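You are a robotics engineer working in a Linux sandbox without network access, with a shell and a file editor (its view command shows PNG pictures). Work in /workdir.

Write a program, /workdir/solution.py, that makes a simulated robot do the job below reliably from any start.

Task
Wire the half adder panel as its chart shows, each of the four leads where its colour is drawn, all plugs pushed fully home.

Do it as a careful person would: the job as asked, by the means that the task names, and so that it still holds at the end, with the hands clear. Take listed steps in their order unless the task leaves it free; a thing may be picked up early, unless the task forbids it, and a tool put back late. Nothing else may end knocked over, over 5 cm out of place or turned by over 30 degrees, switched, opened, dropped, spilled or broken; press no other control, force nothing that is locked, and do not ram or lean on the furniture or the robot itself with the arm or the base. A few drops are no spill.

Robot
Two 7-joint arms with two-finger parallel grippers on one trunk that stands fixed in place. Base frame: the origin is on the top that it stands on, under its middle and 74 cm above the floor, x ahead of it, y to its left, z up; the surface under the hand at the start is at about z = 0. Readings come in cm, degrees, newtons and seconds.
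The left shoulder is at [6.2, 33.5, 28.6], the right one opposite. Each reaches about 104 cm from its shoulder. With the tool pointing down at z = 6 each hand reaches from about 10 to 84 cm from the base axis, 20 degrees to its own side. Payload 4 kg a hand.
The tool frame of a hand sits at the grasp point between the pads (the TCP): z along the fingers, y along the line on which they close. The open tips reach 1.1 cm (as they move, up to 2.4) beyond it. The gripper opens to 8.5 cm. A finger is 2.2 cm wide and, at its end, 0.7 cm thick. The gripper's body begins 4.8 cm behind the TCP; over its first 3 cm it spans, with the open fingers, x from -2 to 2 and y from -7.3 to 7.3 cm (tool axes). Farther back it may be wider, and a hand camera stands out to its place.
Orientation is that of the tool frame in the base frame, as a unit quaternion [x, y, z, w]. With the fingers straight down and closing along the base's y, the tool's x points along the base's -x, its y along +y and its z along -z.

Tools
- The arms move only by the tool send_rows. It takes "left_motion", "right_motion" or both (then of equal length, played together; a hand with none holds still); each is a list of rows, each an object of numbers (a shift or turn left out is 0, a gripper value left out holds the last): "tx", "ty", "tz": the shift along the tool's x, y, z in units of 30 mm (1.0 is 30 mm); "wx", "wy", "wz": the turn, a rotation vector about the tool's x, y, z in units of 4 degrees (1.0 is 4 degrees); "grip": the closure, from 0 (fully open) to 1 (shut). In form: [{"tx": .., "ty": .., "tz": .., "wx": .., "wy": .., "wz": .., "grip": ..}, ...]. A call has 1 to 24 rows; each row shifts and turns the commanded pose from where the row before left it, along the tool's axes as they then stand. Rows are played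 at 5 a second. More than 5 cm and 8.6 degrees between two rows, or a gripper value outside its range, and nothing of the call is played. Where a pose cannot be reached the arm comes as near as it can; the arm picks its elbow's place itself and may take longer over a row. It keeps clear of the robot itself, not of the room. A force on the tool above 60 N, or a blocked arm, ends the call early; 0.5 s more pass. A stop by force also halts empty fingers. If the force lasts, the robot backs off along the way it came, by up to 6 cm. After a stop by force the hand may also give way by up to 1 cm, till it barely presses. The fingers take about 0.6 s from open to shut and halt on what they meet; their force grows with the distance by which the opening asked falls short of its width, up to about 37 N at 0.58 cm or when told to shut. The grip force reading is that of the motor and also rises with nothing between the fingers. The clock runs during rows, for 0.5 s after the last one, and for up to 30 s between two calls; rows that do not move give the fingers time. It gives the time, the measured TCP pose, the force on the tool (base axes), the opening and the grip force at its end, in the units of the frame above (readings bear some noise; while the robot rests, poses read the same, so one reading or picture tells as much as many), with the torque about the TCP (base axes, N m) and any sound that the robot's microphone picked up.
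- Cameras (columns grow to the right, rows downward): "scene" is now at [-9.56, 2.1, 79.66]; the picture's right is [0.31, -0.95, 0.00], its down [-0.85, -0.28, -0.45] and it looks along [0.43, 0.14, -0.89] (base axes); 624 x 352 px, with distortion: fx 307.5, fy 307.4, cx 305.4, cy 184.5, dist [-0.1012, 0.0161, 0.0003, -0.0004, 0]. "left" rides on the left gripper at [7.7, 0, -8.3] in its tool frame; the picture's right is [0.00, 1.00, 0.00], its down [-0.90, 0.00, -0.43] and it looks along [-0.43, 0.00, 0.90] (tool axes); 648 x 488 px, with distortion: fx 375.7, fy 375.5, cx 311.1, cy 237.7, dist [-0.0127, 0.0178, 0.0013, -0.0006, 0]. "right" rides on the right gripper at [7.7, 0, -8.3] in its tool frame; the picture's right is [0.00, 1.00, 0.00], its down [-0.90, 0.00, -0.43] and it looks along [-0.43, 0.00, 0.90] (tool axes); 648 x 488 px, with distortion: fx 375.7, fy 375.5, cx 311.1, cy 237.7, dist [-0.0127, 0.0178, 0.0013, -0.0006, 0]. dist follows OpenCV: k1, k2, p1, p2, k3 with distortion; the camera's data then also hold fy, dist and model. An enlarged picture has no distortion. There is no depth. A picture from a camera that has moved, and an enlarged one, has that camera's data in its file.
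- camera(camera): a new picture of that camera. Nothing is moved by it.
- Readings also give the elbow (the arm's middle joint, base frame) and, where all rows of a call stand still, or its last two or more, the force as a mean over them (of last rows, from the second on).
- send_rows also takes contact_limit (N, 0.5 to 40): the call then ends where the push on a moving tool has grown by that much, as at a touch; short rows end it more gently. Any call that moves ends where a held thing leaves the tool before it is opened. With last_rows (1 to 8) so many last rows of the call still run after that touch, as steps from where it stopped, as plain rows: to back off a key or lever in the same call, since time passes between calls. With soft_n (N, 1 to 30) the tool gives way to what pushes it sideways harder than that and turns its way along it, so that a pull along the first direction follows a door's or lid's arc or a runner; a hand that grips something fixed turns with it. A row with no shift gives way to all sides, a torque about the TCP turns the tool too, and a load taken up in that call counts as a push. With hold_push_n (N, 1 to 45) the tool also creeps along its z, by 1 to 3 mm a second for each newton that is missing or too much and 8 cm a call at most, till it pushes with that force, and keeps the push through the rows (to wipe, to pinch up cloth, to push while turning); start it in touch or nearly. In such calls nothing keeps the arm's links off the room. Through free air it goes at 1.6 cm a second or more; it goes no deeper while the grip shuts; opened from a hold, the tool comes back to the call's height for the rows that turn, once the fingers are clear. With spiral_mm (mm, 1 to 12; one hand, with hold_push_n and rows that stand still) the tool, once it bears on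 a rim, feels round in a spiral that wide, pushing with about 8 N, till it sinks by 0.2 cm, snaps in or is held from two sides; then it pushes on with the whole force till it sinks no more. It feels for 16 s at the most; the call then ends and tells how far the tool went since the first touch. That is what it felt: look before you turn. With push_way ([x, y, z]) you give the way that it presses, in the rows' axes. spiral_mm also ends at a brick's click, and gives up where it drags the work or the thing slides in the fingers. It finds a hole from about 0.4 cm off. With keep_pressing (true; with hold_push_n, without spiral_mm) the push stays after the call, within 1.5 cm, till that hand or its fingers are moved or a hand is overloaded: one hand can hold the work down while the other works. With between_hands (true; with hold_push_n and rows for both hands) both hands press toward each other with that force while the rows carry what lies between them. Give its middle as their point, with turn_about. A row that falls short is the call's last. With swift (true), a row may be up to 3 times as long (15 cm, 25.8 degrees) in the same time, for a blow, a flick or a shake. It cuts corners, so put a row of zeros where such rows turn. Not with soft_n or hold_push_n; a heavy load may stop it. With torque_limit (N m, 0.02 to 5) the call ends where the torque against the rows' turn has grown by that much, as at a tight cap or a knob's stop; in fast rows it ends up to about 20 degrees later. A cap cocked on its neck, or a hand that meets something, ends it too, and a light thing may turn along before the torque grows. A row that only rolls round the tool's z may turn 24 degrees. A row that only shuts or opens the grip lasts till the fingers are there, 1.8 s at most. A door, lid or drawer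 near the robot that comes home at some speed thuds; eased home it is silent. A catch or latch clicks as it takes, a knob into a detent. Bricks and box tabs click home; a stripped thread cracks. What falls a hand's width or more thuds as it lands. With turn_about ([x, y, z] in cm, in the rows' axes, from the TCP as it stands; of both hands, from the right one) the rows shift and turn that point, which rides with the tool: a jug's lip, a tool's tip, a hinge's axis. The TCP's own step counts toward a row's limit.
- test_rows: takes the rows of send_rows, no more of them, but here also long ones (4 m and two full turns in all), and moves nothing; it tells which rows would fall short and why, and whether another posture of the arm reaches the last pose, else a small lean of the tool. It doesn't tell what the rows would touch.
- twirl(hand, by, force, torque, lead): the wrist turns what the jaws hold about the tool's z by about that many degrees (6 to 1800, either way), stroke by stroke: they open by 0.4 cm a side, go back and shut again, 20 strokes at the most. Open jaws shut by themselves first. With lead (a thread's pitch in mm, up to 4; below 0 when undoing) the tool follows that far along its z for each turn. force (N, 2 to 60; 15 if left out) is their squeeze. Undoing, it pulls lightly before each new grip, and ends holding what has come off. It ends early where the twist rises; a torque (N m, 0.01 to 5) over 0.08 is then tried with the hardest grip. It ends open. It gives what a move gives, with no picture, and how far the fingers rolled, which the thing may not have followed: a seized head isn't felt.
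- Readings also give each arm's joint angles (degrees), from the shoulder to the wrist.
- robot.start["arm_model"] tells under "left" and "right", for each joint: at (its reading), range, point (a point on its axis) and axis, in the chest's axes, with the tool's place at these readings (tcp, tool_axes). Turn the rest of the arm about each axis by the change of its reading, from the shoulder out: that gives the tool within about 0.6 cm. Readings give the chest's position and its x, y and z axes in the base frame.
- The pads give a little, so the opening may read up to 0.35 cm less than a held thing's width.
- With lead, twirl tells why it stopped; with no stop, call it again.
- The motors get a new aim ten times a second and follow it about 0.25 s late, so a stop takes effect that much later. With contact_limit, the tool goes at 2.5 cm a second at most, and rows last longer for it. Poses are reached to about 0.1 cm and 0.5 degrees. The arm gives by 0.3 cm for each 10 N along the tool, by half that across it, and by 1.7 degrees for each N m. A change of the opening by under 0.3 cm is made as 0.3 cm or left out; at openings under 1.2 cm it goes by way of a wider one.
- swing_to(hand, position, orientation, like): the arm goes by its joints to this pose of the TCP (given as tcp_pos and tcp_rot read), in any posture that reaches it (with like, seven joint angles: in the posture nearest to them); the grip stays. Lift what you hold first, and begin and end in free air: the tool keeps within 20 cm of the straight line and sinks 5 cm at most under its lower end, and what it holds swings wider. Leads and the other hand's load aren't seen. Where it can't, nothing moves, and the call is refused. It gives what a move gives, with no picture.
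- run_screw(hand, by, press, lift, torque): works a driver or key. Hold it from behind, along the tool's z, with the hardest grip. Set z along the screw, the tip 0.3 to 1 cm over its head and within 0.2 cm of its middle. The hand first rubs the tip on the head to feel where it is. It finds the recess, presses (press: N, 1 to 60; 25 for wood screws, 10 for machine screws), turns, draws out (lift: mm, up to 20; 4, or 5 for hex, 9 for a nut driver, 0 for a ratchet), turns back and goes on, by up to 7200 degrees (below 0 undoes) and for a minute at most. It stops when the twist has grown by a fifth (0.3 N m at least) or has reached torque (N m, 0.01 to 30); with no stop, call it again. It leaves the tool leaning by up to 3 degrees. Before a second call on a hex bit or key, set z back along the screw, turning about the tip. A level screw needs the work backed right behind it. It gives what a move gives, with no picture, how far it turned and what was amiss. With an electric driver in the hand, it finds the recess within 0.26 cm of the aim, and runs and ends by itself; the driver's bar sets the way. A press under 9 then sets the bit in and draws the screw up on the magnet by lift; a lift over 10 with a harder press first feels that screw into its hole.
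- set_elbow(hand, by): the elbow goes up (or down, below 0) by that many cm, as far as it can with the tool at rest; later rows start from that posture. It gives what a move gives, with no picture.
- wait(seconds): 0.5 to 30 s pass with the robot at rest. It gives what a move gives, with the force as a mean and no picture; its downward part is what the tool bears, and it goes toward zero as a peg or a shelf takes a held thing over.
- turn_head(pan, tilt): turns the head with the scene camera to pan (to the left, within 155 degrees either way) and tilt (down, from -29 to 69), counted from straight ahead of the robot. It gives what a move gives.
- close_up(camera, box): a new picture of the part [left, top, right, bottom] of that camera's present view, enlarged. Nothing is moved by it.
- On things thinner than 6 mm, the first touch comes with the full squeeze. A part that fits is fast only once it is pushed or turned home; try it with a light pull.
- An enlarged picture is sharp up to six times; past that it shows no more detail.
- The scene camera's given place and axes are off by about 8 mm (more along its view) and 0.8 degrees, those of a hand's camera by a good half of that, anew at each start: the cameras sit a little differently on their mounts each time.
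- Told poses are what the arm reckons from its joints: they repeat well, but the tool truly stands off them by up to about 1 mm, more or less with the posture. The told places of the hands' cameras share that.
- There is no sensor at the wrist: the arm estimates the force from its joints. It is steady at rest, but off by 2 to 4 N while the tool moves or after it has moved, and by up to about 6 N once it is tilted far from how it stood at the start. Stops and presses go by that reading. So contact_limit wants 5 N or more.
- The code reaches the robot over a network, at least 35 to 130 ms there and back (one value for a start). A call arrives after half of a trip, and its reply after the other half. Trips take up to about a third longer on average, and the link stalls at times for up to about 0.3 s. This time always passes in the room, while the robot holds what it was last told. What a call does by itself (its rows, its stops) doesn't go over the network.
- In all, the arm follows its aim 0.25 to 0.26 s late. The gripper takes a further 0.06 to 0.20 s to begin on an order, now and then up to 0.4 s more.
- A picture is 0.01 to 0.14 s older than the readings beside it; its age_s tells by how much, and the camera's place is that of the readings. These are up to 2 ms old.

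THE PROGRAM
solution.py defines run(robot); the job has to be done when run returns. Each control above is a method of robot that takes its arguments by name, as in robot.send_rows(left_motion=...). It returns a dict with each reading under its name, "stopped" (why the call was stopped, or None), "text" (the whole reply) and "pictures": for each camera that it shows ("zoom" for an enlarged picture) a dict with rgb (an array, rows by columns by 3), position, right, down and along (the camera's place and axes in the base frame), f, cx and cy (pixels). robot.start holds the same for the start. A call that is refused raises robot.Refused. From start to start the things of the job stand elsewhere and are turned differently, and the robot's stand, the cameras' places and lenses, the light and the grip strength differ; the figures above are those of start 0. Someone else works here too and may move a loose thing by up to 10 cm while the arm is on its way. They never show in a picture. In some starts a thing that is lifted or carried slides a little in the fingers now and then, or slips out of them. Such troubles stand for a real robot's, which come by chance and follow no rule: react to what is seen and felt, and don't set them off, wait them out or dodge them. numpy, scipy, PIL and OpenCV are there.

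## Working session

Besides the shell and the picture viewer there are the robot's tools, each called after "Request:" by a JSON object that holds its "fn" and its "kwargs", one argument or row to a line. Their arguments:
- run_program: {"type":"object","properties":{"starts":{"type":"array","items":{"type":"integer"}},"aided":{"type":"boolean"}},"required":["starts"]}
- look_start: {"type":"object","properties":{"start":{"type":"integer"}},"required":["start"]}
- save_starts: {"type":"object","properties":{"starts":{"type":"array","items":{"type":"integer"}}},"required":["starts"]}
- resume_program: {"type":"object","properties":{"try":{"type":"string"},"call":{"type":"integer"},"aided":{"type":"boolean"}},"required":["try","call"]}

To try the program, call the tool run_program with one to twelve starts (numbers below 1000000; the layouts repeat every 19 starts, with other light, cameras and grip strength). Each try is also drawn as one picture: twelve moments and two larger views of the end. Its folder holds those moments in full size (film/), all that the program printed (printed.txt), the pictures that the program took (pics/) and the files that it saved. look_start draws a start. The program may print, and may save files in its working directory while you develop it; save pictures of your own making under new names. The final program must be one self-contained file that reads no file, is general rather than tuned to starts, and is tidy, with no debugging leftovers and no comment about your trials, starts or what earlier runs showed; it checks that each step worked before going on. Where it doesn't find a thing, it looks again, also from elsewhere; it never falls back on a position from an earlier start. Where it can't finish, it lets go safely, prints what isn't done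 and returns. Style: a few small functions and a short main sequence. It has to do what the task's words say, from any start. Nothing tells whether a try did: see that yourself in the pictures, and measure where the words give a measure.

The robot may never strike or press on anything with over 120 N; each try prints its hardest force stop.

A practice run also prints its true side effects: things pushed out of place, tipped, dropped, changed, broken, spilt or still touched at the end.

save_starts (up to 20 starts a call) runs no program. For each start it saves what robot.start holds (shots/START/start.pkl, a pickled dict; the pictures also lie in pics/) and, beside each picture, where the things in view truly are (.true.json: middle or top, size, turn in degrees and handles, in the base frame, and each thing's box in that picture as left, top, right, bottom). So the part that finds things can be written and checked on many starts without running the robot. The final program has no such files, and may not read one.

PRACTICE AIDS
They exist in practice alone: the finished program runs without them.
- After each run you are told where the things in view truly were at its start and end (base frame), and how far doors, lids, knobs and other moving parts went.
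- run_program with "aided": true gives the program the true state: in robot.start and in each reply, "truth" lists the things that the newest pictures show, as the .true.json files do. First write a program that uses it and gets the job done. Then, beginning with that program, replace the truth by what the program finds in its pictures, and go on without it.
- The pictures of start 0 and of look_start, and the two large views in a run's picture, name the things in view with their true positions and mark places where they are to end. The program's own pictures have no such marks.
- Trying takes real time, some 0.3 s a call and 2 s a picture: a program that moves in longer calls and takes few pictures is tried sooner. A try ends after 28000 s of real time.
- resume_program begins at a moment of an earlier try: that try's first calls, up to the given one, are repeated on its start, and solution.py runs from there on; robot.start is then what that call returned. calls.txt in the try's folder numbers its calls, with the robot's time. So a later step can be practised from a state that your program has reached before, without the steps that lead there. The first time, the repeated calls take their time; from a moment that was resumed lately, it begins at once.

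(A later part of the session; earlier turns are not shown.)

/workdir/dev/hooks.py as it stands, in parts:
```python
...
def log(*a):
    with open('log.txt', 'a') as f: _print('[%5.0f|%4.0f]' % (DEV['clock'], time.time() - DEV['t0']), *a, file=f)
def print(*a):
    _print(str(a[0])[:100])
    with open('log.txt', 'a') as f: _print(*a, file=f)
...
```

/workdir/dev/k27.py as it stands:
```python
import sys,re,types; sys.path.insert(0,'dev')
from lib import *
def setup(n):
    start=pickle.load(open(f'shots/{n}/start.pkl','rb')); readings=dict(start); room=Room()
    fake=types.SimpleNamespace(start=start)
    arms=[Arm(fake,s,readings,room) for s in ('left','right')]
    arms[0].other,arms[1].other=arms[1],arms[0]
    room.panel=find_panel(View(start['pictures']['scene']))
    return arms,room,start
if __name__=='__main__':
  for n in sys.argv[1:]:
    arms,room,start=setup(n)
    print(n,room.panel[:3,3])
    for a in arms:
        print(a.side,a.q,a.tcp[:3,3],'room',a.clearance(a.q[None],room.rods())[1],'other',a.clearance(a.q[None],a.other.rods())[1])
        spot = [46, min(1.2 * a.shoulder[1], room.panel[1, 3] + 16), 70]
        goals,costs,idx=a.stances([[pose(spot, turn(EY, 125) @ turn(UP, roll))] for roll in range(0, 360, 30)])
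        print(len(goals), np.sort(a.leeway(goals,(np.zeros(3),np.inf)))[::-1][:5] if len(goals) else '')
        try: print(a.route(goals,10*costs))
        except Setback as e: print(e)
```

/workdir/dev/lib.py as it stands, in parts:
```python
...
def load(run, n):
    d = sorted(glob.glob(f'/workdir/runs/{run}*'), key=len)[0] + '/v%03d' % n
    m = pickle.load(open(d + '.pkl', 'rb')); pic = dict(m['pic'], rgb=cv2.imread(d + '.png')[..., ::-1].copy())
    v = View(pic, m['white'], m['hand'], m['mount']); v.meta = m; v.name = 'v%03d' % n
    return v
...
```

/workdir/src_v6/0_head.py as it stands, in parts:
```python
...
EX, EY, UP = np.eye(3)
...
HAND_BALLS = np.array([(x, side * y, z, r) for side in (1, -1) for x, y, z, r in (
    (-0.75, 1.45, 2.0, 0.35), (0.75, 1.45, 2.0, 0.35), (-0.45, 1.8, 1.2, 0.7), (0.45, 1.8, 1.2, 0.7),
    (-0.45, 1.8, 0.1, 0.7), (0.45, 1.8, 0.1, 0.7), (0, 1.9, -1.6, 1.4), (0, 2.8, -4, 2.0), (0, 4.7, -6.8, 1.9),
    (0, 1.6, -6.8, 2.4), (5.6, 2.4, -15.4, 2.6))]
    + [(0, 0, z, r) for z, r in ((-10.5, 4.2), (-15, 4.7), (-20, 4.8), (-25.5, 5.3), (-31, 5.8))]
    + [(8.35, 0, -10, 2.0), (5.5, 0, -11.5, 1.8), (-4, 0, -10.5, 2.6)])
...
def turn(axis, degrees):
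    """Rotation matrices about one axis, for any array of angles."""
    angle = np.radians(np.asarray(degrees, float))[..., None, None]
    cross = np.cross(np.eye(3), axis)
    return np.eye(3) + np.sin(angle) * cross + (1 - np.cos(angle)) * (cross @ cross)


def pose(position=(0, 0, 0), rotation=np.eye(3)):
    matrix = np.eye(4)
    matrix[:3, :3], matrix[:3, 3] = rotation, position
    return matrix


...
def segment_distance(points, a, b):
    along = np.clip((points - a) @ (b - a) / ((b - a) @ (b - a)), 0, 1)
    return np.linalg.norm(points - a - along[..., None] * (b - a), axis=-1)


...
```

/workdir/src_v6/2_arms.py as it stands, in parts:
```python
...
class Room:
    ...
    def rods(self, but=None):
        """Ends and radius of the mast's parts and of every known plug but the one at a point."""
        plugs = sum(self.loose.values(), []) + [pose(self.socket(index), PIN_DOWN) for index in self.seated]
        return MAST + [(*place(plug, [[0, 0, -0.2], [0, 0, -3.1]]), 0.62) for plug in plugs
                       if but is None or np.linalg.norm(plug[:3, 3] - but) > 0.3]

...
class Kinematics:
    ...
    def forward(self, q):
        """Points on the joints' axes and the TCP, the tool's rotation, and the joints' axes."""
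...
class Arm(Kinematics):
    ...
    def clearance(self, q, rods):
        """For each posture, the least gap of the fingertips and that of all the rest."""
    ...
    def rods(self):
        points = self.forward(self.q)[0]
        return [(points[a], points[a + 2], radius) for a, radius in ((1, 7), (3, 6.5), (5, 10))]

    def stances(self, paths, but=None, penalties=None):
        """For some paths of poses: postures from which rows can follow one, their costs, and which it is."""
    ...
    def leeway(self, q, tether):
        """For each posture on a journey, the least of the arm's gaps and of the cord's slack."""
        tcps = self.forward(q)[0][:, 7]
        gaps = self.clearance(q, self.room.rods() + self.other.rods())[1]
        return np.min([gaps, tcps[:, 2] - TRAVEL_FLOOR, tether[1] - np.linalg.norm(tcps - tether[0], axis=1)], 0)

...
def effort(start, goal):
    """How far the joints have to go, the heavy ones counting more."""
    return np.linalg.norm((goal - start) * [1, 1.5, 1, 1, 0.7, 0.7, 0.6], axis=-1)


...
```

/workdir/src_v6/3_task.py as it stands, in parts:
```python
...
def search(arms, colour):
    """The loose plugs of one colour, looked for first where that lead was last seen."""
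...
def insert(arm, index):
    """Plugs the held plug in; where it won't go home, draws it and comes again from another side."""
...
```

View /workdir/runs/023_start32/film.png

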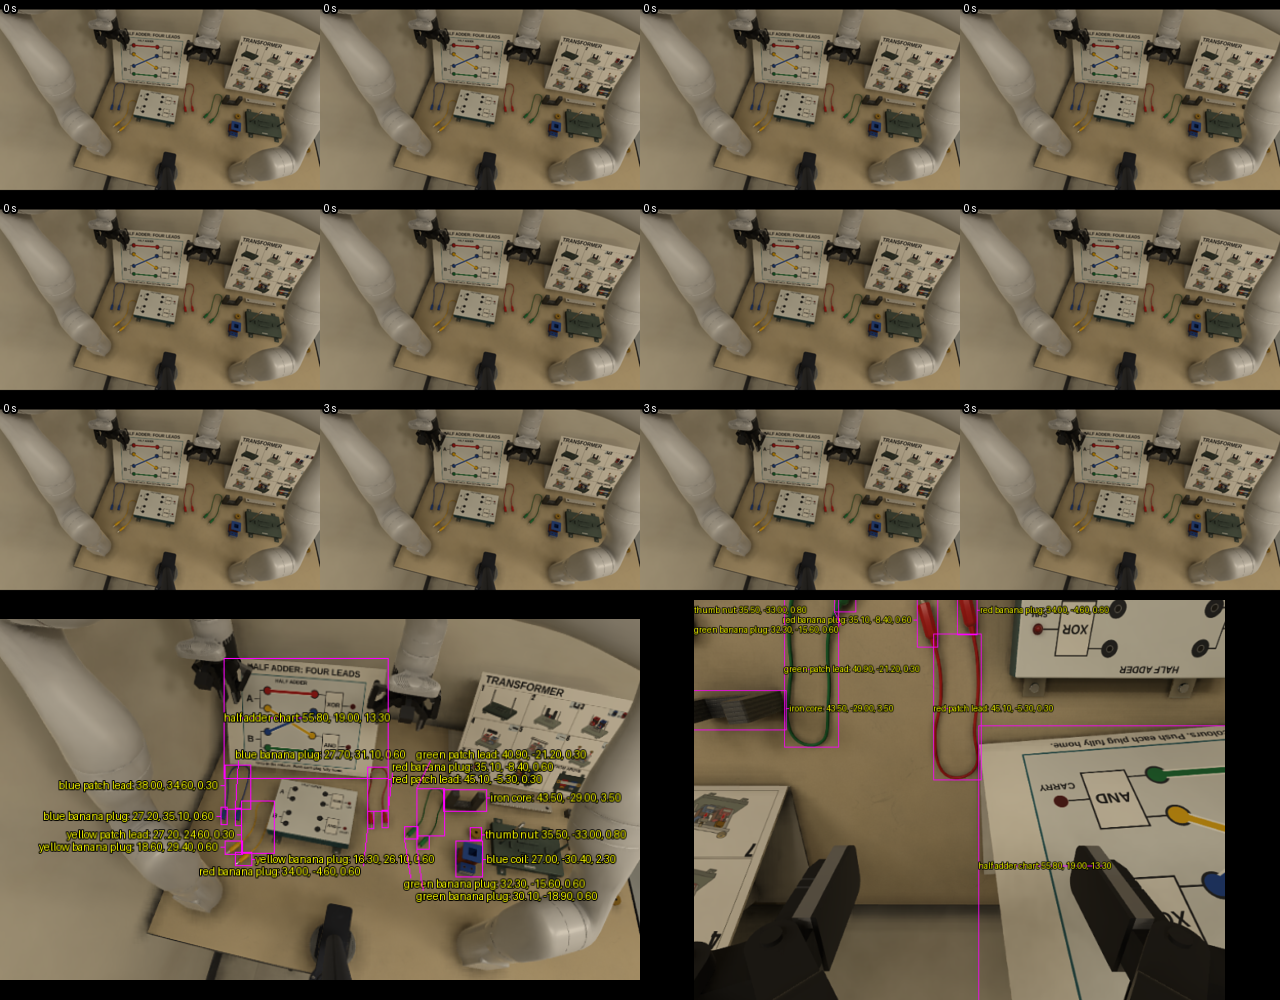

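```bash
cd /workdir && grep -n -B12 -A12 "XOR lower: the left arm has no" runs/023_start17/log.txt | cut -c1-260 | head -70; echo; grep -n -B6 -A14 "STOP right" runs/023_start26/log.txt | cut -c1-300 | head -60
```

```text
84-[  438| 642]  entered True [ 0.   -0.04 -0.69] F [ 0.5 -0.7  3.8]
85-[  442| 649]   TEXT heard: snap snap
86-[  445| 657]  bear 33 n 7 F [-0.6 -3.3 31.4] tcp [34.69 15.32  6.34]
87-[  452| 671] NOTE rise 0.00 (0.0) v066
88-[  452| 671]   tail 0.01
89-[  452| 671]  release c=[34.64 17.    4.45] yaw=-22.2 tilt=1.5 F [ 0.2 -0.1 -1.2]
90-[  458| 678]  withdrawn F [-1.4 -0.1 -0.7]
91-[  458| 678] plug_in ======== blue 5 cpu 72
92-[  463| 685]  travel left n 631 i 28 q [ 96.  27.  81.  91. 142. -86. -87.] tcp [34.  -0.3 32.3]
93-[  474| 702]  travel left n 740 i 14 q [ 136.   20.   96.  108.  139.  -64. -118.] tcp [20.4 -7.5 30.8]
94-[  486| 719]  travel left n 467 i 33 q [ 110.   27.  107.  102.  153.  -86. -104.] tcp [32.4 13.2 32.9]
95-[  492| 728]  find v073 blue ['c=[15.32 32.62  0.75] yaw=-82.8 tilt=91.3', 'c=[14.87 36.8   0.5 ] yaw=-84.9 tilt=89.8']  TRUE [15.0, 36.8, 0.6] -84.0 90; [15.4, 32.8, 0.6] -84.0 90
96:XOR lower: the left arm has no clear way
97-[  495| 732]  withdrawn F [-0.6  0.4  1.2]
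98-[  495| 732] plug_in ======== blue 5 cpu 84
99-[  500| 739]  travel left n 206 i 33 q [ 83.  38. 126. 109. 149. -96. -57.] tcp [32.4 29.2 32.8]
100-[  507| 749]  find v076 blue ['c=[15.12 32.79  0.61] yaw=-84.0 tilt=89.9', 'c=[14.87 36.78  0.63] yaw=-82.0 tilt=90.3']  TRUE [15.0, 36.8, 0.6] -84.0 90; [15.4, 32.8, 0.6] -84.0 90
101:XOR lower: the left arm has no clear way
102-[  511| 753]  withdrawn F [-1.3  0.6 -0.4]
103-[  511| 753] plug_in ======== blue 5 cpu 89
104-[  514| 757]  travel left n 206 i 30 q [ 83.  38. 126. 109. 149. -96. -43.] tcp [32.5 29.2 32.9]
105-[  520| 769]  find v079 blue ['c=[15.29 32.75  0.61] yaw=-81.0 tilt=89.9', 'c=[14.76 36.75  0.6 ] yaw=-82.7 tilt=89.1']  TRUE [15.0, 36.8, 0.6] -84.0 90; [15.4, 32.8, 0.6] -84.0 90
106-[  530| 780]   swing off [160.5   15.8  140.83 108.98 149.72 -42.69 -16.81] [152.   18.3 136.2 109.  143.8 -45.5 -11.4]
107-[  539| 787]   STOP left swing_to stopped (left hand): the arm was blocked (upper arm on something outside); the commanded pose is now the measured one [ 70.1  -9.   17.2 128.3  69.8  44.8 -87.1] [44.6  16.1  36.31]
108-[  539| 787]   swing off [154.56  69.74 157.   134.31  47.94  34.37 -94.59] [ 70.1  -9.   17.2 128.3  69.8  44.8 -87.1]
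109-XOR lower: the left arm was stopped: stopped (left hand): the arm was blocked (upper arm on something outside); the commanded pose is now the measured one
110-[  540| 787]  withdrawn F [ 0.  -1.6 -1.5]
111-[  540| 787] plug_in ======== blue 5 cpu 96
112-[  546| 795]  travel left n 206 i 5 q [  68.    1.    7.  110.   10.   88. -153.] tcp [20.5 17.6 30.8]
113-[  552| 804]  find v082 blue ['c=[14.77 36.92  0.59] yaw=-85.1 tilt=89.9', 'c=[15.16 32.95  0.61] yaw=-82.7 tilt=90.2']  TRUE [15.0, 36.8, 0.6] -84.0 90; [15.4, 32.8, 0.6] -84.0 90

74-[  392| 565]  plan_pick -> ('left', 'c=[12.89 22.32  0.61] yaw=-61.3 tilt=90.0')
75-[  402| 582]  travel right n 242 i 12 q [87. 45.  0. 94. 64. 58. 49.] tcp [32.6 17.2 14.3]
76-[  404| 586]  held v060 c=[34.54 17.25 12.53] yaw=-116.2 tilt=0.9 pitch -0.8 d [ 0.02  0.07 -0.04]  TRUE [34.8, 17.2, 12.6] -91.0 0
77-[  409| 599]  sight_socket -> [34.47 17.27  3.38]
78-[  412| 606]  held v063 c=[34.58 17.21  6.23] yaw=-103.4 tilt=0.5 pitch -0.5 d [-0.   -0.02  0.01]  TRUE [34.8, 17.1, 6.3] -90.0 0
79-[  412| 606] sweep NOTE
80:[  415| 612]   STOP right send_rows stopped in row 2 (right hand): the force on the tool changed by as much as was asked; the commanded pose now lies on the row's line, as far along as t [85.3 52.5  2.  94.6 68.5 52.9 42.3] [34.77 17.27  7.74]
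81-[  429| 644]  held v064 c=[34.45 17.31  6.26] yaw=-88.4 tilt=4.8 pitch -4.8 d [0.11 0.   0.01]  TRUE [34.6, 17.2, 6.3] -90.0 4
82-[  436| 662]  held v065 c=[34.46 17.27  5.48] yaw=-78.6 tilt=0.6 pitch -0.6 d [ 0.02 -0.02 -0.03]  TRUE [34.6, 17.2, 5.5] -90.0 1
83-[  438| 664]  entered True [-0.04 -0.01 -0.4 ] F [-1.3 -1.   4.2]
84-[  447| 681]   TEXT heard: snap snap
85-[  451| 690]  bear 33 n 12 F [-2.8 -1.4 27.7] tcp [32.61 17.2   5.62]
86-[  461| 714] NOTE rise -0.02 (0.0) v066
87-[  461| 714]   tail -0.02
88-[  461| 714]  release c=[34.65 17.24  4.05] yaw=29.2 tilt=0.1 F [ 0.2 -2.2 -1.5]
89-[  468| 724]  withdrawn F [ 0.2 -1.9 -1.5]
90-[  468| 724] plug_in ======== blue 5 cpu 77
91:[  473| 732]   STOP right swing_to stopped (right hand): the arm was blocked; the commanded pose is now the measured one [59.5 24.4 -3.  96.  21.4 54.7 44.8] [36.27  5.25 21.5 ]
92-[  473| 732]   swing off [44.48  8.51  0.09 93.17 -1.11 77.24 45.75] [59.5 24.4 -3.  96.  21.4 54.7 44.8]
93-XOR lower: the right arm was stopped: stopped (right hand): the arm was blocked; the commanded pose is now the measured one
94-[  473| 733]  withdrawn F [  1.1   9.2 -16.2]
95-[  473| 733] plug_in ======== blue 5 cpu 79
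96-[  477| 744]   TEXT heard: pop, thud pop, thud
97-[  477| 744]  travel right n 903 i 6 q [ 57.  -1.  -4. 104.  -1.  76.  45.] tcp [20.4 -6.2 32.8]
98-[  491| 768]   swing off [ 25.98  -1.44   0.14 103.97  -1.52  77.17  79.41] [ 38.9  -1.8  13.  104.3  -1.3  77.2  79.3]
99-[  491| 768]  travel right n 1048 i 24 q [ 39.  -2.  13. 104.  -1.  77.  79.] tcp [ 32.4 -19.2  32.9]
100-[  503| 784]  travel right n 755 i 8 q [ 49.   3.  -1. 108. -20.  59.  64.] tcp [23.3  2.  30.8]
101-[  516| 804]  travel right n 389 i 23 q [ 55.  24.  -2.  81. -13.  58.  39.] tcp [32.3 17.6 30.8]
102-[  522| 814]  find v076 blue ['c=[23.15 36.28  0.6 ] yaw=-126.9 tilt=89.9', 'c=[25.45 39.38  0.62] yaw=-125.0 tilt=89.5']  TRUE [25.7, 39.4, 0.6] -127.0 90; [23.3, 36.2, 0.6] -127.0 90
103-[  527| 820]  travel right n 356 i 5 q [73. 19. -3. 86. -5. 54. 17.] tcp [17.4 20.7 31.4]
104-[  534| 828]  fit ['v079', 'v080', 'v081'] [0.89 0.87 0.92] c=[23.18 36.19  0.66] yaw=-126.4 tilt=90.0 d [ 0.06 -0.12 -0.02] [-0.4 -0. ]  TRUE [23.3, 36.2, 0.6] -127.0 90
105-[  534| 828]  fit ['v079', 'v080', 'v081'] [0.86 0.86 0.9 ] c=[25.55 39.4   0.65] yaw=-126.4 tilt=90.5 d [0.06 0.16 0.01] [-0.5  0.5]  TRUE [25.7, 39.4, 0.6] -127.0 90
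--
238-[ 1214|1773]  grip 1.32 25.7 F [-0.6 -0.4  2.5] tcp [17.52 -7.44  2.5 ]
239-[ 1227|1799]  travel right n 260 i 12 q [93. 43.  1. 93. 53. 60. 52.] tcp [25.1 17.2 14.5]
240-[ 1228|1801]  held v170 c=[26.97 17.22 12.45] yaw=-99.0 tilt=0.3 pitch -0.3 d [0.   0.04 0.06]  TRUE [27.0, 17.2, 12.5] -35.0 1
241-[ 1234|1810]  sight_socket -> [26.88 17.25  3.38]
242-[ 1236|1816]  held v173 c=[26.93 17.25  6.32] yaw=-97.6 tilt=1.8 pitch -1.8 d [ 0.04  0.03 -0.02]  TRUE [27.0, 17.2, 6.4] -35.0 1
243-[ 1236|1816] sweep NOTE
244:[ 1240|1826]   STOP right send_rows stopped in row 2 (right hand): the force on the tool changed by as much as was asked; the commanded pose now lies on the row's line, as far along as t [91.6 49.6  2.4 95.  57.7 53.1 46.4] [27.44 17.3   8.06]
245-[ 1254|1857]  held v174 c=[26.86 17.28  6.25] yaw=-91.4 tilt=6.7 pitch -6.7 d [0.14 0.01 0.02]  TRUE [26.9, 17.2, 6.4] -42.0 5
246-[ 1261|1868]  held v175 c=[27.24 17.23  5.34] yaw=-97.3 tilt=5.0 pitch -4.9 d [-0.04 -0.01  0.02]  TRUE [27.3, 17.2, 5.5] -42.0 4
247-[ 1262|1870]  entered True [ 0.14  0.02 -0.52] F [ 4.3 -0.4  3.1]
248-[ 1272|1884]  bear 33 n 9 F [-1.3 -2.2 29.5] tcp [25.46 17.19  6.69]
249-[ 1281|1898] NOTE rise 0.63 (0.6) v176
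250-[ 1281|1899]   tail 0.67
251-[ 1284|1901]  grip 1.29 25.5 F [ 0.3 -0.5 -1.3] tcp [24.98 17.06  6.89]
252-[ 1294|1918]  bear 36 n 10 F [-2.5 -1.5 33.2] tcp [25.23 17.2   5.8 ]
253-[ 1305|1933] NOTE rise 0.54 (0.5) v177
254-[ 1305|1933]   tail 0.54
255-[ 1308|1935]  grip 1.23 26.1 F [ 0.7 -0.9 -0.9] tcp [24.74 17.09  6.79]
256-[ 1320|1954]  bear 39 n 11 F [-2.3 -1.1 36.4] tcp [25.05 17.18  5.79]
257-[ 1331|1970] NOTE rise 0.52 (0.5) v178
258-[ 1331|1970]   tail 0.49
--
260-[ 1334|1973] draw_out NOTE
261-[ 1343|1997]  travel right n 259 i 15 q [ 80.  30.  -4. 126. 116.  31.  33.] tcp [25.6 15.8 14.4]
262-[ 1344|1999]  held v179 c=[26.87 17.28 12.63] yaw=-27.5 tilt=0.9 pitch -0.8 d [ 0.02  0.08 -0.14]  TRUE [27.2, 17.5, 12.6] -1.0 1
263-[ 1349|2010]  sight_socket -> [26.87 17.12  3.37]
264-[ 1352|2015]  held v182 c=[26.95 17.11  6.28] yaw=-34.4 tilt=2.0 pitch -2.0 d [0.03 0.   0.  ]  TRUE [27.3, 17.3, 6.3] -1.0 1
```

```bash
cd /workdir && for r in 19 26 21 17 20 25 29 31 23 34 37; do echo "== $r"; grep -A6 " rises " runs/023_start$r/log.txt | cut -c1-150; done
```

```text
== 19
[ 1615|2483]  rises v226 
 [[ 0.05 -0.01  0.01 -0.04 -0.01  0.   -0.   -0.01]
 [ 0.05 -0.01  0.03 -0.02  0.02  0.02  0.01 -0.01]
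 [ 0.05 -0.03  0.02 -0.01  0.03  0.01 -0.   -0.01]] 
  lev [ 0.02 -0.04  0.02 -0.01 -0.01  0.    0.01  0.  ] 
  true [0.1 0.  0.1 0.  0.  0.  0.  0. ]
[ 1615|2483] NOTE undone [] true [0.1 0.  0.1 0.  0.  0.  0.  0. ]
== 26
[ 1630|2417]  rises v220 
 [[ 0.05 -0.16  0.09 -0.12   nan -0.14 -0.11 -0.13]
 [ 0.11 -0.18 -0.15 -0.09   nan -0.16 -0.11 -0.11]
 [ 0.09 -0.16   nan   nan   nan -0.14 -0.1  -0.09]] 
  lev [ 0.21 -0.05  0.07 -0.01   nan -0.02  0.01  0.01] 
  true [0.3 0.  0.  0.  nan 0.  0.  0. ]
[ 1630|2417] NOTE undone [4, 0, 2] true [0.3 0.  0.  0.  nan 0.  0.  0. ]
--
[ 1970|2960]  rises v262 
 [[  nan -0.19  0.25 -0.17 -0.16 -0.18 -0.14 -0.17]
 [  nan -0.14   nan -0.2  -0.14 -0.13 -0.12 -0.14]
 [  nan -0.16 -0.04 -0.17 -0.16 -0.17 -0.13 -0.17]] 
  lev [  nan -0.    0.27 -0.02 -0.   -0.01  0.02 -0.01] 
  true [nan  0.  0.  0.  0.  0.  0.  0.]
[ 1970|2960] NOTE undone [0, 2] true [nan  0.  0.  0.  0.  0.  0.  0.]
--
[ 2312|3709]  rises v294 
 [[-0.14 -0.15 -0.1  -0.16 -0.11 -0.07 -0.11 -0.15]
 [-0.16 -0.16 -0.13 -0.16 -0.16 -0.08 -0.13 -0.14]
 [-0.16 -0.16  0.02 -0.17 -0.19 -0.09 -0.14 -0.18]] 
  lev [-0.   -0.    0.05 -0.01 -0.02  0.05  0.01 -0.02] 
  true [0.  0.  0.  0.  0.  0.1 0.  0. ]
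[ 2312|3709] NOTE undone [] true [0.  0.  0.  0.  0.  0.1 0.  0. ]
== 21
[ 2539|4078]  rises v310 
 [[-0.02  0.05  0.03 -0.   -0.05  0.03 -0.06 -0.06]
 [-0.02  0.06  0.03  0.01 -0.03  0.03 -0.04 -0.06]
 [-0.05  0.04  0.01  0.   -0.07  0.01 -0.07 -0.05]] 
  lev [-0.05  0.04  0.01 -0.   -0.01  0.07 -0.01 -0.01] 
  true [0.  0.1 0.  0.  0.  0.1 0.  0. ]
[ 2539|4078] NOTE undone [1, 5] true [0.  0.1 0.  0.  0.  0.1 0.  0. ]
== 17
[ 1116|1639]  rises v164 
 [[ 0.42 -0.05 -0.05 -0.1  -0.04 -0.03 -0.06 -0.01]
 [-0.02 -0.07 -0.07 -0.04 -0.1  -0.08 -0.07 -0.03]
 [-0.05 -0.05 -0.04 -0.03 -0.06 -0.04 -0.03 -0.01]] 
  lev [ 0.06 -0.01 -0.01 -0.   -0.01  0.   -0.    0.02] 
  true [0. 0. 0. 0. 0. 0. 0. 0.]
[ 1116|1639] NOTE undone [0] true [0. 0. 0. 0. 0. 0. 0. 0.]
--
[ 1164|1721]  rises v168 
 [[-0.04 -0.02 -0.06 -0.02 -0.06 -0.02 -0.01  0.01]
 [-0.04 -0.04 -0.03 -0.03 -0.05 -0.02  0.03  0.04]
 [-0.01 -0.   -0.01  0.01 -0.02  0.04  0.04  0.07]] 
  lev [ 0.01  0.01 -0.01 -0.01 -0.03  0.    0.    0.01] 
  true [0. 0. 0. 0. 0. 0. 0. 0.]
[ 1164|1721] NOTE undone [] true [0. 0. 0. 0. 0. 0. 0. 0.]
== 20
[ 1539|2265]  rises v197 
 [[ 0.1   0.09  0.29  0.09  0.09  0.08  0.08  0.13]
 [ 0.15  0.11  0.1  -0.05  0.13  0.11  0.13  0.14]
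 [ 0.06  0.08  0.07 -0.01  0.07  0.05  0.04 -0.1 ]] 
  lev [ 0.01  0.    0.04 -0.02 -0.   -0.01  0.01  0.02] 
  true [0. 0. 0. 0. 0. 0. 0. 0.]
[ 1539|2265] NOTE undone [2] true [0. 0. 0. 0. 0. 0. 0. 0.]
--
[ 1591|2367]  rises v201 
 [[ 0.15  0.01  0.09  0.12  0.12  0.09  0.11  0.1 ]
 [ 0.07  0.06  0.63  0.05  0.07  0.06  0.04  0.06]
 [-0.01  0.05  0.03  0.05  0.05  0.01  0.01  0.05]] 
  lev [-0.   -0.   -0.01  0.01  0.01 -0.01 -0.02  0.01] 
  true [0. 0. 0. 0. 0. 0. 0. 0.]
[ 1591|2367] NOTE undone [] true [0. 0. 0. 0. 0. 0. 0. 0.]
== 25
[ 1231|1899]  rises v166 
 [[ 0.16 -0.01  0.02 -0.02  0.04  0.01  0.07  0.09]
 [ 0.1  -0.03 -0.01 -0.04  0.01 -0.01  0.03  0.04]
 [ 0.18  0.    0.02  0.    0.06  0.03  0.04  0.07]] 
  lev [ 0.15 -0.01  0.01 -0.03 -0.   -0.03  0.01  0.03] 
  true [0.2 0.  0.  0.  0.  0.  0.  0. ]
[ 1231|1899] NOTE undone [0] true [0.2 0.  0.  0.  0.  0.  0.  0. ]
--
[ 1279|2010]  rises v170 
 [[ 0.03 -0.01  0.01 -0.03 -0.01 -0.02  0.03  0.07]
 [ 0.07  0.01  0.02 -0.01  0.03  0.03  0.04  0.07]
 [ 0.06  0.   -0.   -0.02  0.03  0.03  0.01  0.05]] 
  lev [ 0.04 -0.01  0.   -0.02 -0.01 -0.01  0.    0.04] 
  true [0. 0. 0. 0. 0. 0. 0. 0.]
[ 1279|2010] NOTE undone [] true [0. 0. 0. 0. 0. 0. 0. 0.]
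== 29
[ 1157|1537]  rises v158 
 [[ 0.11  0.    0.   -0.01 -0.02 -0.03 -0.01   nan]
 [ 0.14  0.04  0.07  0.03  0.01  0.03  0.07  0.03]
 [ 0.08  0.03  0.05  0.02  0.03  0.06  0.09  0.06]] 
  lev [ 0.08 -0.01  0.01 -0.02 -0.02 -0.    0.03  0.  ] 
  true [0. 0. 0. 0. 0. 0. 0. 0.]
[ 1157|1537] NOTE undone [0] true [0. 0. 0. 0. 0. 0. 0. 0.]
--
[ 1203|1611]  rises v162 
 [[0.09 0.09 0.02 0.05 0.02 0.06 0.14 0.11]
 [0.13 0.08 0.1  0.08 0.13 0.17 0.21 0.13]
 [0.2  0.11 0.12 0.12 0.19 0.22 0.22 0.12]] 
  lev [ 0.02 -0.03 -0.01 -0.01 -0.04  0.01  0.06 -0.01] 
  true [0. 0. 0. 0. 0. 0. 0. 0.]
[ 1203|1611] NOTE undone [] true [0. 0. 0. 0. 0. 0. 0. 0.]
== 31
[ 1504|2235]  rises v184 
 [[-0.14 -0.08 -0.07 -0.06 -0.09 -0.1  -0.07 -0.05]
 [ 0.46 -0.1  -0.1  -0.09 -0.11 -0.14 -0.11 -0.06]
 [ 0.13 -0.11 -0.09 -0.11 -0.11 -0.12 -0.08 -0.07]] 
  lev [ 0.24 -0.01  0.   -0.    0.   -0.02 -0.    0.01] 
  true [0. 0. 0. 0. 0. 0. 0. 0.]
[ 1504|2235] NOTE undone [0] true [0. 0. 0. 0. 0. 0. 0. 0.]
--
[ 1558|2336]  rises v188 
 [[-0.12 -0.1  -0.1  -0.11 -0.13 -0.13 -0.13 -0.09]
 [-0.1  -0.1  -0.07 -0.07 -0.1  -0.08 -0.04 -0.03]
 [-0.05 -0.07 -0.13 -0.06 -0.08 -0.06 -0.05 -0.02]] 
  lev [ 0.01  0.    0.   -0.01 -0.01 -0.01  0.    0.02] 
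  true [0. 0. 0. 0. 0. 0. 0. 0.]
[ 1558|2336] NOTE undone [] true [0. 0. 0. 0. 0. 0. 0. 0.]
== 23
[ 1153|1655]  rises v165 
 [[ 0.08  0.04  0.1   0.1    nan  0.03  0.08  0.14]
 [ 0.13  0.09  0.13  0.11   nan  0.09  0.15  0.17]
 [ 0.09  0.04 -0.34  0.07   nan  0.09  0.12  0.12]] 
  lev [ 0.04 -0.01  0.01 -0.01   nan -0.03  0.01  0.02] 
  true [ 0.  0.  0.  0. nan  0.  0.  0.]
[ 1153|1655] NOTE undone [4, 0] true [ 0.  0.  0.  0. nan  0.  0.  0.]
--
[ 1521|2273]  rises v206 
 [[-0.04 -0.08 -0.06 -0.07 -0.09 -0.09 -0.06 -0.04]
 [-0.03 -0.03 -0.01 -0.03 -0.05 -0.05  0.    0.01]
 [ 0.02 -0.02 -0.01  0.01 -0.01 -0.01 -0.   -0.05]] 
  lev [ 0.01 -0.01  0.   -0.01 -0.01 -0.01  0.02  0.01] 
  true [0. 0. 0. 0. 0. 0. 0. 0.]
[ 1521|2273] NOTE undone [] true [0. 0. 0. 0. 0. 0. 0. 0.]
== 34
[ 1617|2644]  rises v216 
 [[0.09 0.04 0.03 0.07 0.08 0.06 0.06 0.01]
 [0.1  0.05 0.05 0.06 0.09 0.04 0.04 0.04]
 [0.13 0.09 0.09 0.11 0.14 0.1  0.12 0.13]] 
  lev [ 0.02 -0.02 -0.01  0.01  0.01 -0.02 -0.    0.01] 
  true [0. 0. 0. 0. 0. 0. 0. 0.]
[ 1617|2644] NOTE undone [] true [0. 0. 0. 0. 0. 0. 0. 0.]
== 37
[ 1689|2524]  rises v238 
 [[ 0.4  -0.14 -0.12 -0.13 -0.1  -0.11 -0.13 -0.16]
 [-0.12 -0.12 -0.1  -0.11 -0.08 -0.1  -0.1  -0.12]
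 [-0.09 -0.1  -0.08 -0.08 -0.06 -0.08 -0.09 -0.08]] 
  lev [-0.   -0.02  0.01  0.01  0.01  0.    0.   -0.01] 
  true [0. 0. 0. 0. 0. 0. 0. 0.]
[ 1689|2524] NOTE undone [] true [0. 0. 0. 0. 0. 0. 0. 0.]
```

```bash
cd /workdir && cat > dev/k28.py <<'EOF'
import re,glob,numpy as np
np.set_printoptions(precision=0,suppress=True,linewidth=200)
n=0;tr=0
for f in sorted(glob.glob('runs/01[79]_*/log.txt')+glob.glob('runs/023*/log.txt')):
    L=open(f).read().split('\n')
    calls=open(f.replace('log.txt','calls.txt')).read().count('swing_to'); tr+=calls
    for i,l in enumerate(L):
        m=re.search(r'swing off \[(.*?)\] \[(.*?)\]',l)
        if m:
            a,b=(np.array(x.split(),float) for x in m.groups()); n+=1
            side=next((re.search(r'(left|right)',x).group(1) for x in L[i+1:i+6] if re.search(r'(left|right)',x)),'?')
            if np.abs(a-b).max()>20: print(f[5:-8],l[:7],side,a,b)
print(n,tr)
EOF
python dev/k28.py; python - <<'EOF'
import pickle
s=pickle.load(open('/workdir/shots/17/start.pkl','rb'))
print(s['arm_model']['left']['range'])
EOF
```

```text
023_start17 [  539| left [155.  70. 157. 134.  48.  34. -95.] [ 70.  -9.  17. 128.  70.  45. -87.]
023_start21 [  276| right [78. 47.  0. 84. 67. 35. 79.] [ 58.  47.  -7.  76.  26.  51. 106.]
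023_start26 [  473| right [44.  9.  0. 93. -1. 77. 46.] [60. 24. -3. 96. 21. 55. 45.]
30 2818
[[-175.0, 175.0], [-126.0, 126.0], [-175.0, 175.0], [2.0, 145.0], [-175.0, 175.0], [-117.0, 117.0], [-175.0, 175.0]]
```

```bash
cd /workdir && awk '$2>515 && $2<545' runs/023_start17/calls.txt; cat > dev/k29.py <<'EOF'
import sys,re; sys.path.insert(0,'dev')
from k27 import *
arms,room,start=setup(17); a=arms[0]
def selfgap(a,q):
    points,tool,axes=a.forward(q)
    balls=points[7]+HAND_BALLS[:,:3]@tool.T
    up=segment_distance(balls,points[1],points[3])-HAND_BALLS[:,3]-6.3
    col=segment_distance(balls,a.shoulder*[1,1,0],a.shoulder)-HAND_BALLS[:,3]-5.2
    return up.min(),col.min()
q=np.array([154.56,69.74,157.,134.31,47.94,34.37,-94.59])
print(a.forward(q)[0]); print(selfgap(a,q), a.clearance(q[None],room.rods()))
q=np.array([70.1,-9.,17.2,128.3,69.8,44.8,-87.1]); print(a.forward(q)[0],a.clearance(q[None],room.rods()))
R=[]
for f in sorted(glob.glob('runs/01[79]_*/log.txt')+glob.glob('runs/023*/log.txt')):
    for m in re.finditer(r'travel (left|right) n \d+ i \d+ q \[(.*?)\]',open(f).read()):
        a=arms[m.group(1)=='right']; q=np.array(m.group(2).split(),float); R.append([*selfgap(a,q),m.group(1)=='right',*q])
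R=np.array(R); print(len(R)); print(R[np.argsort(R[:,0])[:8]]); print(R[np.argsort(R[:,1])[:8]]);print(R[np.argsort(-R[:,6])[:12]]); print(R[np.argsort(-np.abs(R[:,4]))[:12]])
EOF
python dev/k29.py
```

```text
339 515.1 s wait
340 515.2 s camera
341 516.6 s send_rows
342 517.6 s wait
343 517.7 s camera
344 519.1 s send_rows
345 520.2 s wait
346 520.3 s camera
347 526.0 s swing_to
348 529.5 s swing_to
349 533.5 s swing_to
350 539.0 s swing_to
351 539.8 s send_rows
[[  6.02  32.99  15.75]
 [  6.25  32.51  28.58]
 [-11.3   23.45  35.86]
 [-28.94  14.4   42.91]
 [ -9.64  16.48  50.52]
 [  0.09  17.82  54.49]
 [ 12.68  28.59  56.85]
 [ 23.36  37.75  58.87]]
(np.float64(10.523483376607956), np.float64(18.663847212376446)) (array([2.74]), array([3.26]))
[[ 6.02 32.99 15.75]
 [ 6.52 33.17 28.58]
 [ 6.01 36.48 49.36]
 [ 4.38 39.19 70.17]
 [14.36 24.04 59.88]
 [19.68 16.54 54.63]
 [33.14 16.29 44.69]
 [44.59 16.07 36.26]] (array([14.86]), array([-4.]))
2002
[[  -0.28    2.03    0.     -4.    -38.    -10.    130.     15.     88.    -94.  ]
 [   0.05    7.75    0.     42.    -11.    -29.    119.     24.    112.     37.  ]
 [   0.08    2.3     0.     -5.      3.     10.    120.    -13.    106.    -13.  ]
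 [   0.23    2.31    0.     49.      1.      3.    119.    -12.    105.    -14.  ]
 [   1.46    2.12    0.     -8.    -31.    -30.    120.     -5.     94.   -122.  ]
 [   1.53    3.11    0.     -3.    -38.      3.    125.     13.     91.    -84.  ]
 [   1.61    2.83    0.      4.    -28.     -8.    122.      7.     90.   -116.  ]
 [   3.03    4.45    0.     10.    -35.     -0.    121.     12.     92.    -84.  ]]
[[  -0.28    2.03    0.     -4.    -38.    -10.    130.     15.     88.    -94.  ]
 [   1.46    2.12    0.     -8.    -31.    -30.    120.     -5.     94.   -122.  ]
 [   0.08    2.3     0.     -5.      3.     10.    120.    -13.    106.    -13.  ]
 [   0.23    2.31    0.     49.      1.      3.    119.    -12.    105.    -14.  ]
 [   1.61    2.83    0.      4.    -28.     -8.    122.      7.     90.   -116.  ]
 [   1.53    3.11    0.     -3.    -38.      3.    125.     13.     91.    -84.  ]
 [   3.33    4.06    0.     -5.    -26.    -29.    118.     -3.     92.   -126.  ]
 [   3.03    4.45    0.     10.    -35.     -0.    121.     12.     92.    -84.  ]]
[[   3.98    5.31    0.     20.    -13.     31.    139.      6.     55.    -37.  ]
 [   8.92   17.17    0.     60.     25.      0.    138.    -22.    -25.     10.  ]
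 [   9.18    7.78    0.     44.     26.     -1.    137.     36.     58.     13.  ]
 [   9.11   16.13    1.     70.     17.    -31.    137.     59.     47.   -140.  ]
 [   7.73   13.65    0.     42.     53.    -66.    137.     64.     97.    -12.  ]
 [   9.58    9.12    0.     85.     29.     36.    137.     26.     48.     34.  ]
 [   3.95    5.08    0.     18.     -8.     -1.    136.     -1.     48.   -168.  ]
 [   9.77    9.65    0.     70.     27.     -0.    136.     40.     58.     15.  ]
 [   9.75   18.28    1.     64.      9.     -2.    136.    -46.     15.     68.  ]
 [   9.69   18.21    0.     27.     28.     -2.    136.     49.    -32.    -16.  ]
 [  10.02    9.02    0.     94.     38.     47.    136.     19.     47.     41.  ]
 [   8.95    9.39    0.     34.     38.    -50.    135.     50.     78.     -7.  ]]
[[  19.37   53.99    1.     54.     72.     -4.     30.    -37.     97.    115.  ]
 [  18.61   50.33    1.     53.     70.     -1.     35.    -36.    102.    126.  ]
 [  19.37   50.56    1.     45.     69.     -4.     42.    -40.     95.    122.  ]
 [  19.37   50.75    1.     46.     68.     -4.     42.    -40.     95.    122.  ]
 [  19.36   56.84    1.     56.     68.     -4.     39.    -41.     83.    108.  ]
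 [  15.06   46.26    1.     60.     68.     -3.     34.    -19.    111.    145.  ]
 [  19.36   56.9     1.     56.     68.     -4.     38.    -41.     84.    108.  ]
 [  18.05   49.93    1.     72.     68.      4.     35.     28.    102.   -127.  ]
 [  19.37   54.14    1.     54.     68.     -3.     34.    -34.     93.    113.  ]
 [  15.99   45.89    1.     57.     67.     -4.     38.    -20.    108.    143.  ]
 [  16.27   45.4     1.     58.     66.     -5.     40.    -19.    107.    143.  ]
 [  17.49   46.5     1.     68.     66.     13.     42.     19.    103.   -133.  ]]
```

```bash
cd /workdir && cat > dev/k30.py <<'EOF'
import sys,re; sys.path.insert(0,'dev')
from k27 import *
import lib
arms,room,start=setup(32); a=arms[0]
spot = [46, min(1.2 * a.shoulder[1], room.panel[1, 3] + 16), 70]
goals,costs,idx=a.stances([[pose(spot, turn(EY, 125) @ turn(UP, roll))] for roll in range(0, 360, 30)])
T=(np.zeros(3),np.inf)
r=np.argsort(10*costs+effort(a.q,goals))
print(a.q)
for i in r[:40]:
    q=np.linspace(a.q,goals[i],12); print(goals[i].round(),round(10*costs[i]),round(effort(a.q,goals[i])),a.leeway(q,T).round(1))
EOF
python dev/k30.py
```

```text
[  28.4   11.    33.7   97.8   -6.4   73.  -173.4]
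[ -20.  -15.  -19.   68.   -4.   71. -152.] 70 88 [ 1.4  0.6 -0.  -0.6 -0.9 -1.  -0.8 -0.3  0.2  1.   2.1  3.2]
[ -20.  -15.  -19.   68.   -4.   71. -122.] 70 92 [ 1.4  0.6 -0.  -0.6 -0.9 -1.  -0.8 -0.3  0.2  1.   2.1  3.2]
[-20. -15. -19.  68.  -4.  71. -92.] 70 100 [ 1.4  0.6 -0.  -0.6 -0.9 -1.  -0.8 -0.3  0.3  1.   2.1  3.2]
[-20. -15. -19.  68.  -4.  71. -62.] 70 110 [ 1.4  0.6 -0.  -0.6 -0.9 -1.  -0.8 -0.3  0.1  1.   2.1  3.2]
[-20. -15. -19.  68.  -4.  71. -32.] 70 121 [ 1.4  0.6 -0.  -0.6 -0.9 -1.  -0.8 -0.6  0.3  1.   2.1  3.2]
[-20. -15. -19.  68.  -4.  71.  -2.] 70 135 [ 1.4  0.6 -0.  -0.6 -0.9 -1.  -0.9 -0.3  0.3  1.   2.1  3.2]
[ -36.  -17.  -25.   68.  -14.   73. -145.] 105 102 [ 1.4  0.  -1.2 -2.2 -2.9 -3.1 -3.  -2.3 -1.2  0.5  2.8  3.2]
[ -36.  -17.  -25.   68.  -14.   73. -115.] 105 107 [ 1.4  0.  -1.2 -2.2 -2.9 -3.1 -3.  -2.3 -1.2  0.5  2.8  3.2]
[-20. -15. -19.  68.  -4.  71.  28.] 70 149 [ 1.4  0.6 -0.  -0.6 -0.9 -1.1 -0.8 -0.3  0.3  1.   2.1  3.2]
[-36. -17. -25.  68. -14.  72. -85.] 105 114 [ 1.4  0.  -1.2 -2.2 -2.9 -3.1 -3.  -2.3 -1.2  0.5  1.9  3.2]
[-36. -17. -25.  68. -14.  72. -55.] 105 124 [ 1.4  0.  -1.2 -2.2 -2.9 -3.1 -3.  -2.3 -1.2  0.   2.1  3.2]
[-20. -15. -19.  68.  -4.  71.  58.] 70 164 [ 1.4  0.6 -0.  -0.6 -1.  -1.  -0.8 -0.3  0.2  1.   2.1  3.2]
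[-36. -17. -25.  68. -14.  72. -25.] 105 135 [ 1.4 -0.  -1.2 -2.2 -2.9 -3.1 -3.  -2.3 -1.2  0.5  2.8  3.2]
[-20. -15. -19.  68.  -4.  71.  88.] 69 179 [ 1.4  0.6 -0.  -0.6 -1.  -1.  -0.8 -0.3  0.2  1.   2.1  3.2]
[-36. -17. -25.  68. -14.  72.   5.] 105 147 [ 1.4 -0.  -1.2 -2.2 -2.9 -3.1 -3.  -2.4 -1.2  0.5  2.8  3.2]
[ -49.  -19.  -29.   67.  -23.   75. -139.] 137 116 [ 1.4 -0.6 -2.4 -3.8 -4.7 -5.1 -4.9 -4.1 -2.6 -0.5  2.3  3.2]
[ -49.  -19.  -29.   67.  -23.   75. -109.] 137 121 [ 1.4 -0.6 -2.4 -3.8 -4.7 -5.1 -4.9 -4.1 -2.6 -0.5  2.3  3.2]
[-49. -19. -29.  67. -23.  75. -79.] 137 127 [ 1.4 -0.6 -2.4 -3.8 -4.7 -5.1 -4.9 -4.1 -2.6 -0.5  1.5  3.2]
[-20. -15. -19.  68.  -4.  71. 118.] 69 195 [ 1.4  0.6 -0.  -0.8 -0.9 -1.  -0.8 -0.3  0.2  1.   2.1  3.2]
[-35. -17. -25.  68. -14.  72.  35.] 105 161 [ 1.4 -0.  -1.2 -2.2 -2.9 -3.1 -3.  -2.4 -1.2  0.5  2.7  3.2]
[-49. -19. -29.  68. -23.  75. -49.] 137 136 [ 1.4 -0.6 -2.4 -3.8 -4.7 -5.1 -4.9 -4.1 -2.6 -0.7  1.7  3.2]
[-35. -17. -25.  68. -14.  72.  65.] 105 175 [ 1.4 -0.  -1.2 -2.2 -2.9 -3.1 -3.  -2.4 -1.2  0.5  2.7  3.2]
[-20. -15. -19.  68.  -4.  71. 148.] 70 212 [ 1.4  0.6 -0.  -0.9 -0.9 -1.  -0.8 -0.3  0.2  1.   2.1  3.2]
[-49. -19. -29.  68. -23.  74. -19.] 137 147 [ 1.4 -0.6 -2.4 -3.8 -4.7 -5.1 -5.  -4.1 -2.6 -0.5  2.3  3.2]
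[ -61.  -21.  -31.   67.  -32.   78. -133.] 165 128 [ 1.4 -1.2 -3.5 -5.3 -6.4 -6.9 -6.7 -5.6 -3.7 -1.1  2.   3.2]
[-35. -17. -25.  68. -14.  72.  95.] 104 190 [ 1.4 -0.  -1.2 -2.2 -2.9 -3.1 -3.  -2.4 -1.2  0.5  2.7  3.2]
[-49. -19. -29.  68. -23.  74.  11.] 137 159 [ 1.4 -0.6 -2.4 -3.8 -4.7 -5.1 -5.  -4.1 -2.6 -0.5  2.3  3.2]
[ -61.  -21.  -31.   67.  -32.   78. -103.] 165 133 [ 1.4 -1.2 -3.5 -5.3 -6.4 -6.9 -6.7 -5.6 -3.7 -1.1  2.1  3.2]
[-61. -21. -31.  67. -32.  78. -73.] 165 139 [ 1.4 -1.2 -3.5 -5.3 -6.4 -6.9 -6.7 -5.6 -3.7 -1.1  1.3  3.2]
[-49. -19. -29.  68. -23.  74.  41.] 137 172 [ 1.4 -0.6 -2.4 -3.8 -4.7 -5.1 -5.  -4.1 -2.6 -0.5  2.3  3.2]
[-35. -17. -25.  68. -14.  72. 125.] 104 206 [ 1.4  0.  -1.2 -2.2 -2.9 -3.1 -3.  -2.4 -1.2  0.5  2.7  3.2]
[-61. -21. -31.  67. -32.  78. -43.] 165 148 [ 1.4 -1.2 -3.5 -5.3 -6.5 -6.9 -6.7 -5.6 -3.7 -1.3  1.4  3.2]
[-49. -19. -29.  68. -23.  74.  71.] 136 186 [ 1.4 -0.6 -2.4 -3.8 -4.7 -5.1 -5.  -4.1 -2.6 -0.5  2.3  3.2]
[-61. -21. -31.  67. -32.  78. -13.] 165 158 [ 1.4 -1.2 -3.5 -5.3 -6.5 -6.9 -6.7 -5.6 -3.7 -1.1  2.1  3.2]
[ -71.  -24.  -32.   67.  -41.   81. -158.] 187 136 [ 1.4 -1.8 -4.6 -6.7 -8.1 -8.6 -8.1 -6.8 -4.5 -1.5  2.   3.2]
[-35. -17. -25.  68. -14.  72. 155.] 105 221 [ 1.4  0.  -1.2 -2.2 -2.9 -3.1 -3.  -2.4 -1.2  0.5  2.7  3.2]
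[ -71.  -24.  -32.   67.  -41.   81. -128.] 187 139 [ 1.4 -1.8 -4.6 -6.7 -8.1 -8.6 -8.1 -6.8 -4.5 -1.5  2.   3.2]
[ -49.  -19.  -29.   67.  157.  -74. -139.] 138 192 [  1.4  -3.7  -8.9 -12.1 -14.2 -12.7  -8.   -2.   -0.7   0.5   2.6   3.2]
[-71. -24. -32.  67. -41.  81. -98.] 187 143 [ 1.4 -1.8 -4.6 -6.7 -8.1 -8.6 -8.1 -6.8 -4.5 -1.5  2.   3.2]
[ -49.  -19.  -29.   67.  157.  -74. -109.] 137 195 [  1.4  -3.6  -8.7 -12.8 -14.6 -12.5  -6.9  -1.3  -0.7   0.5   2.6   3.2]
```

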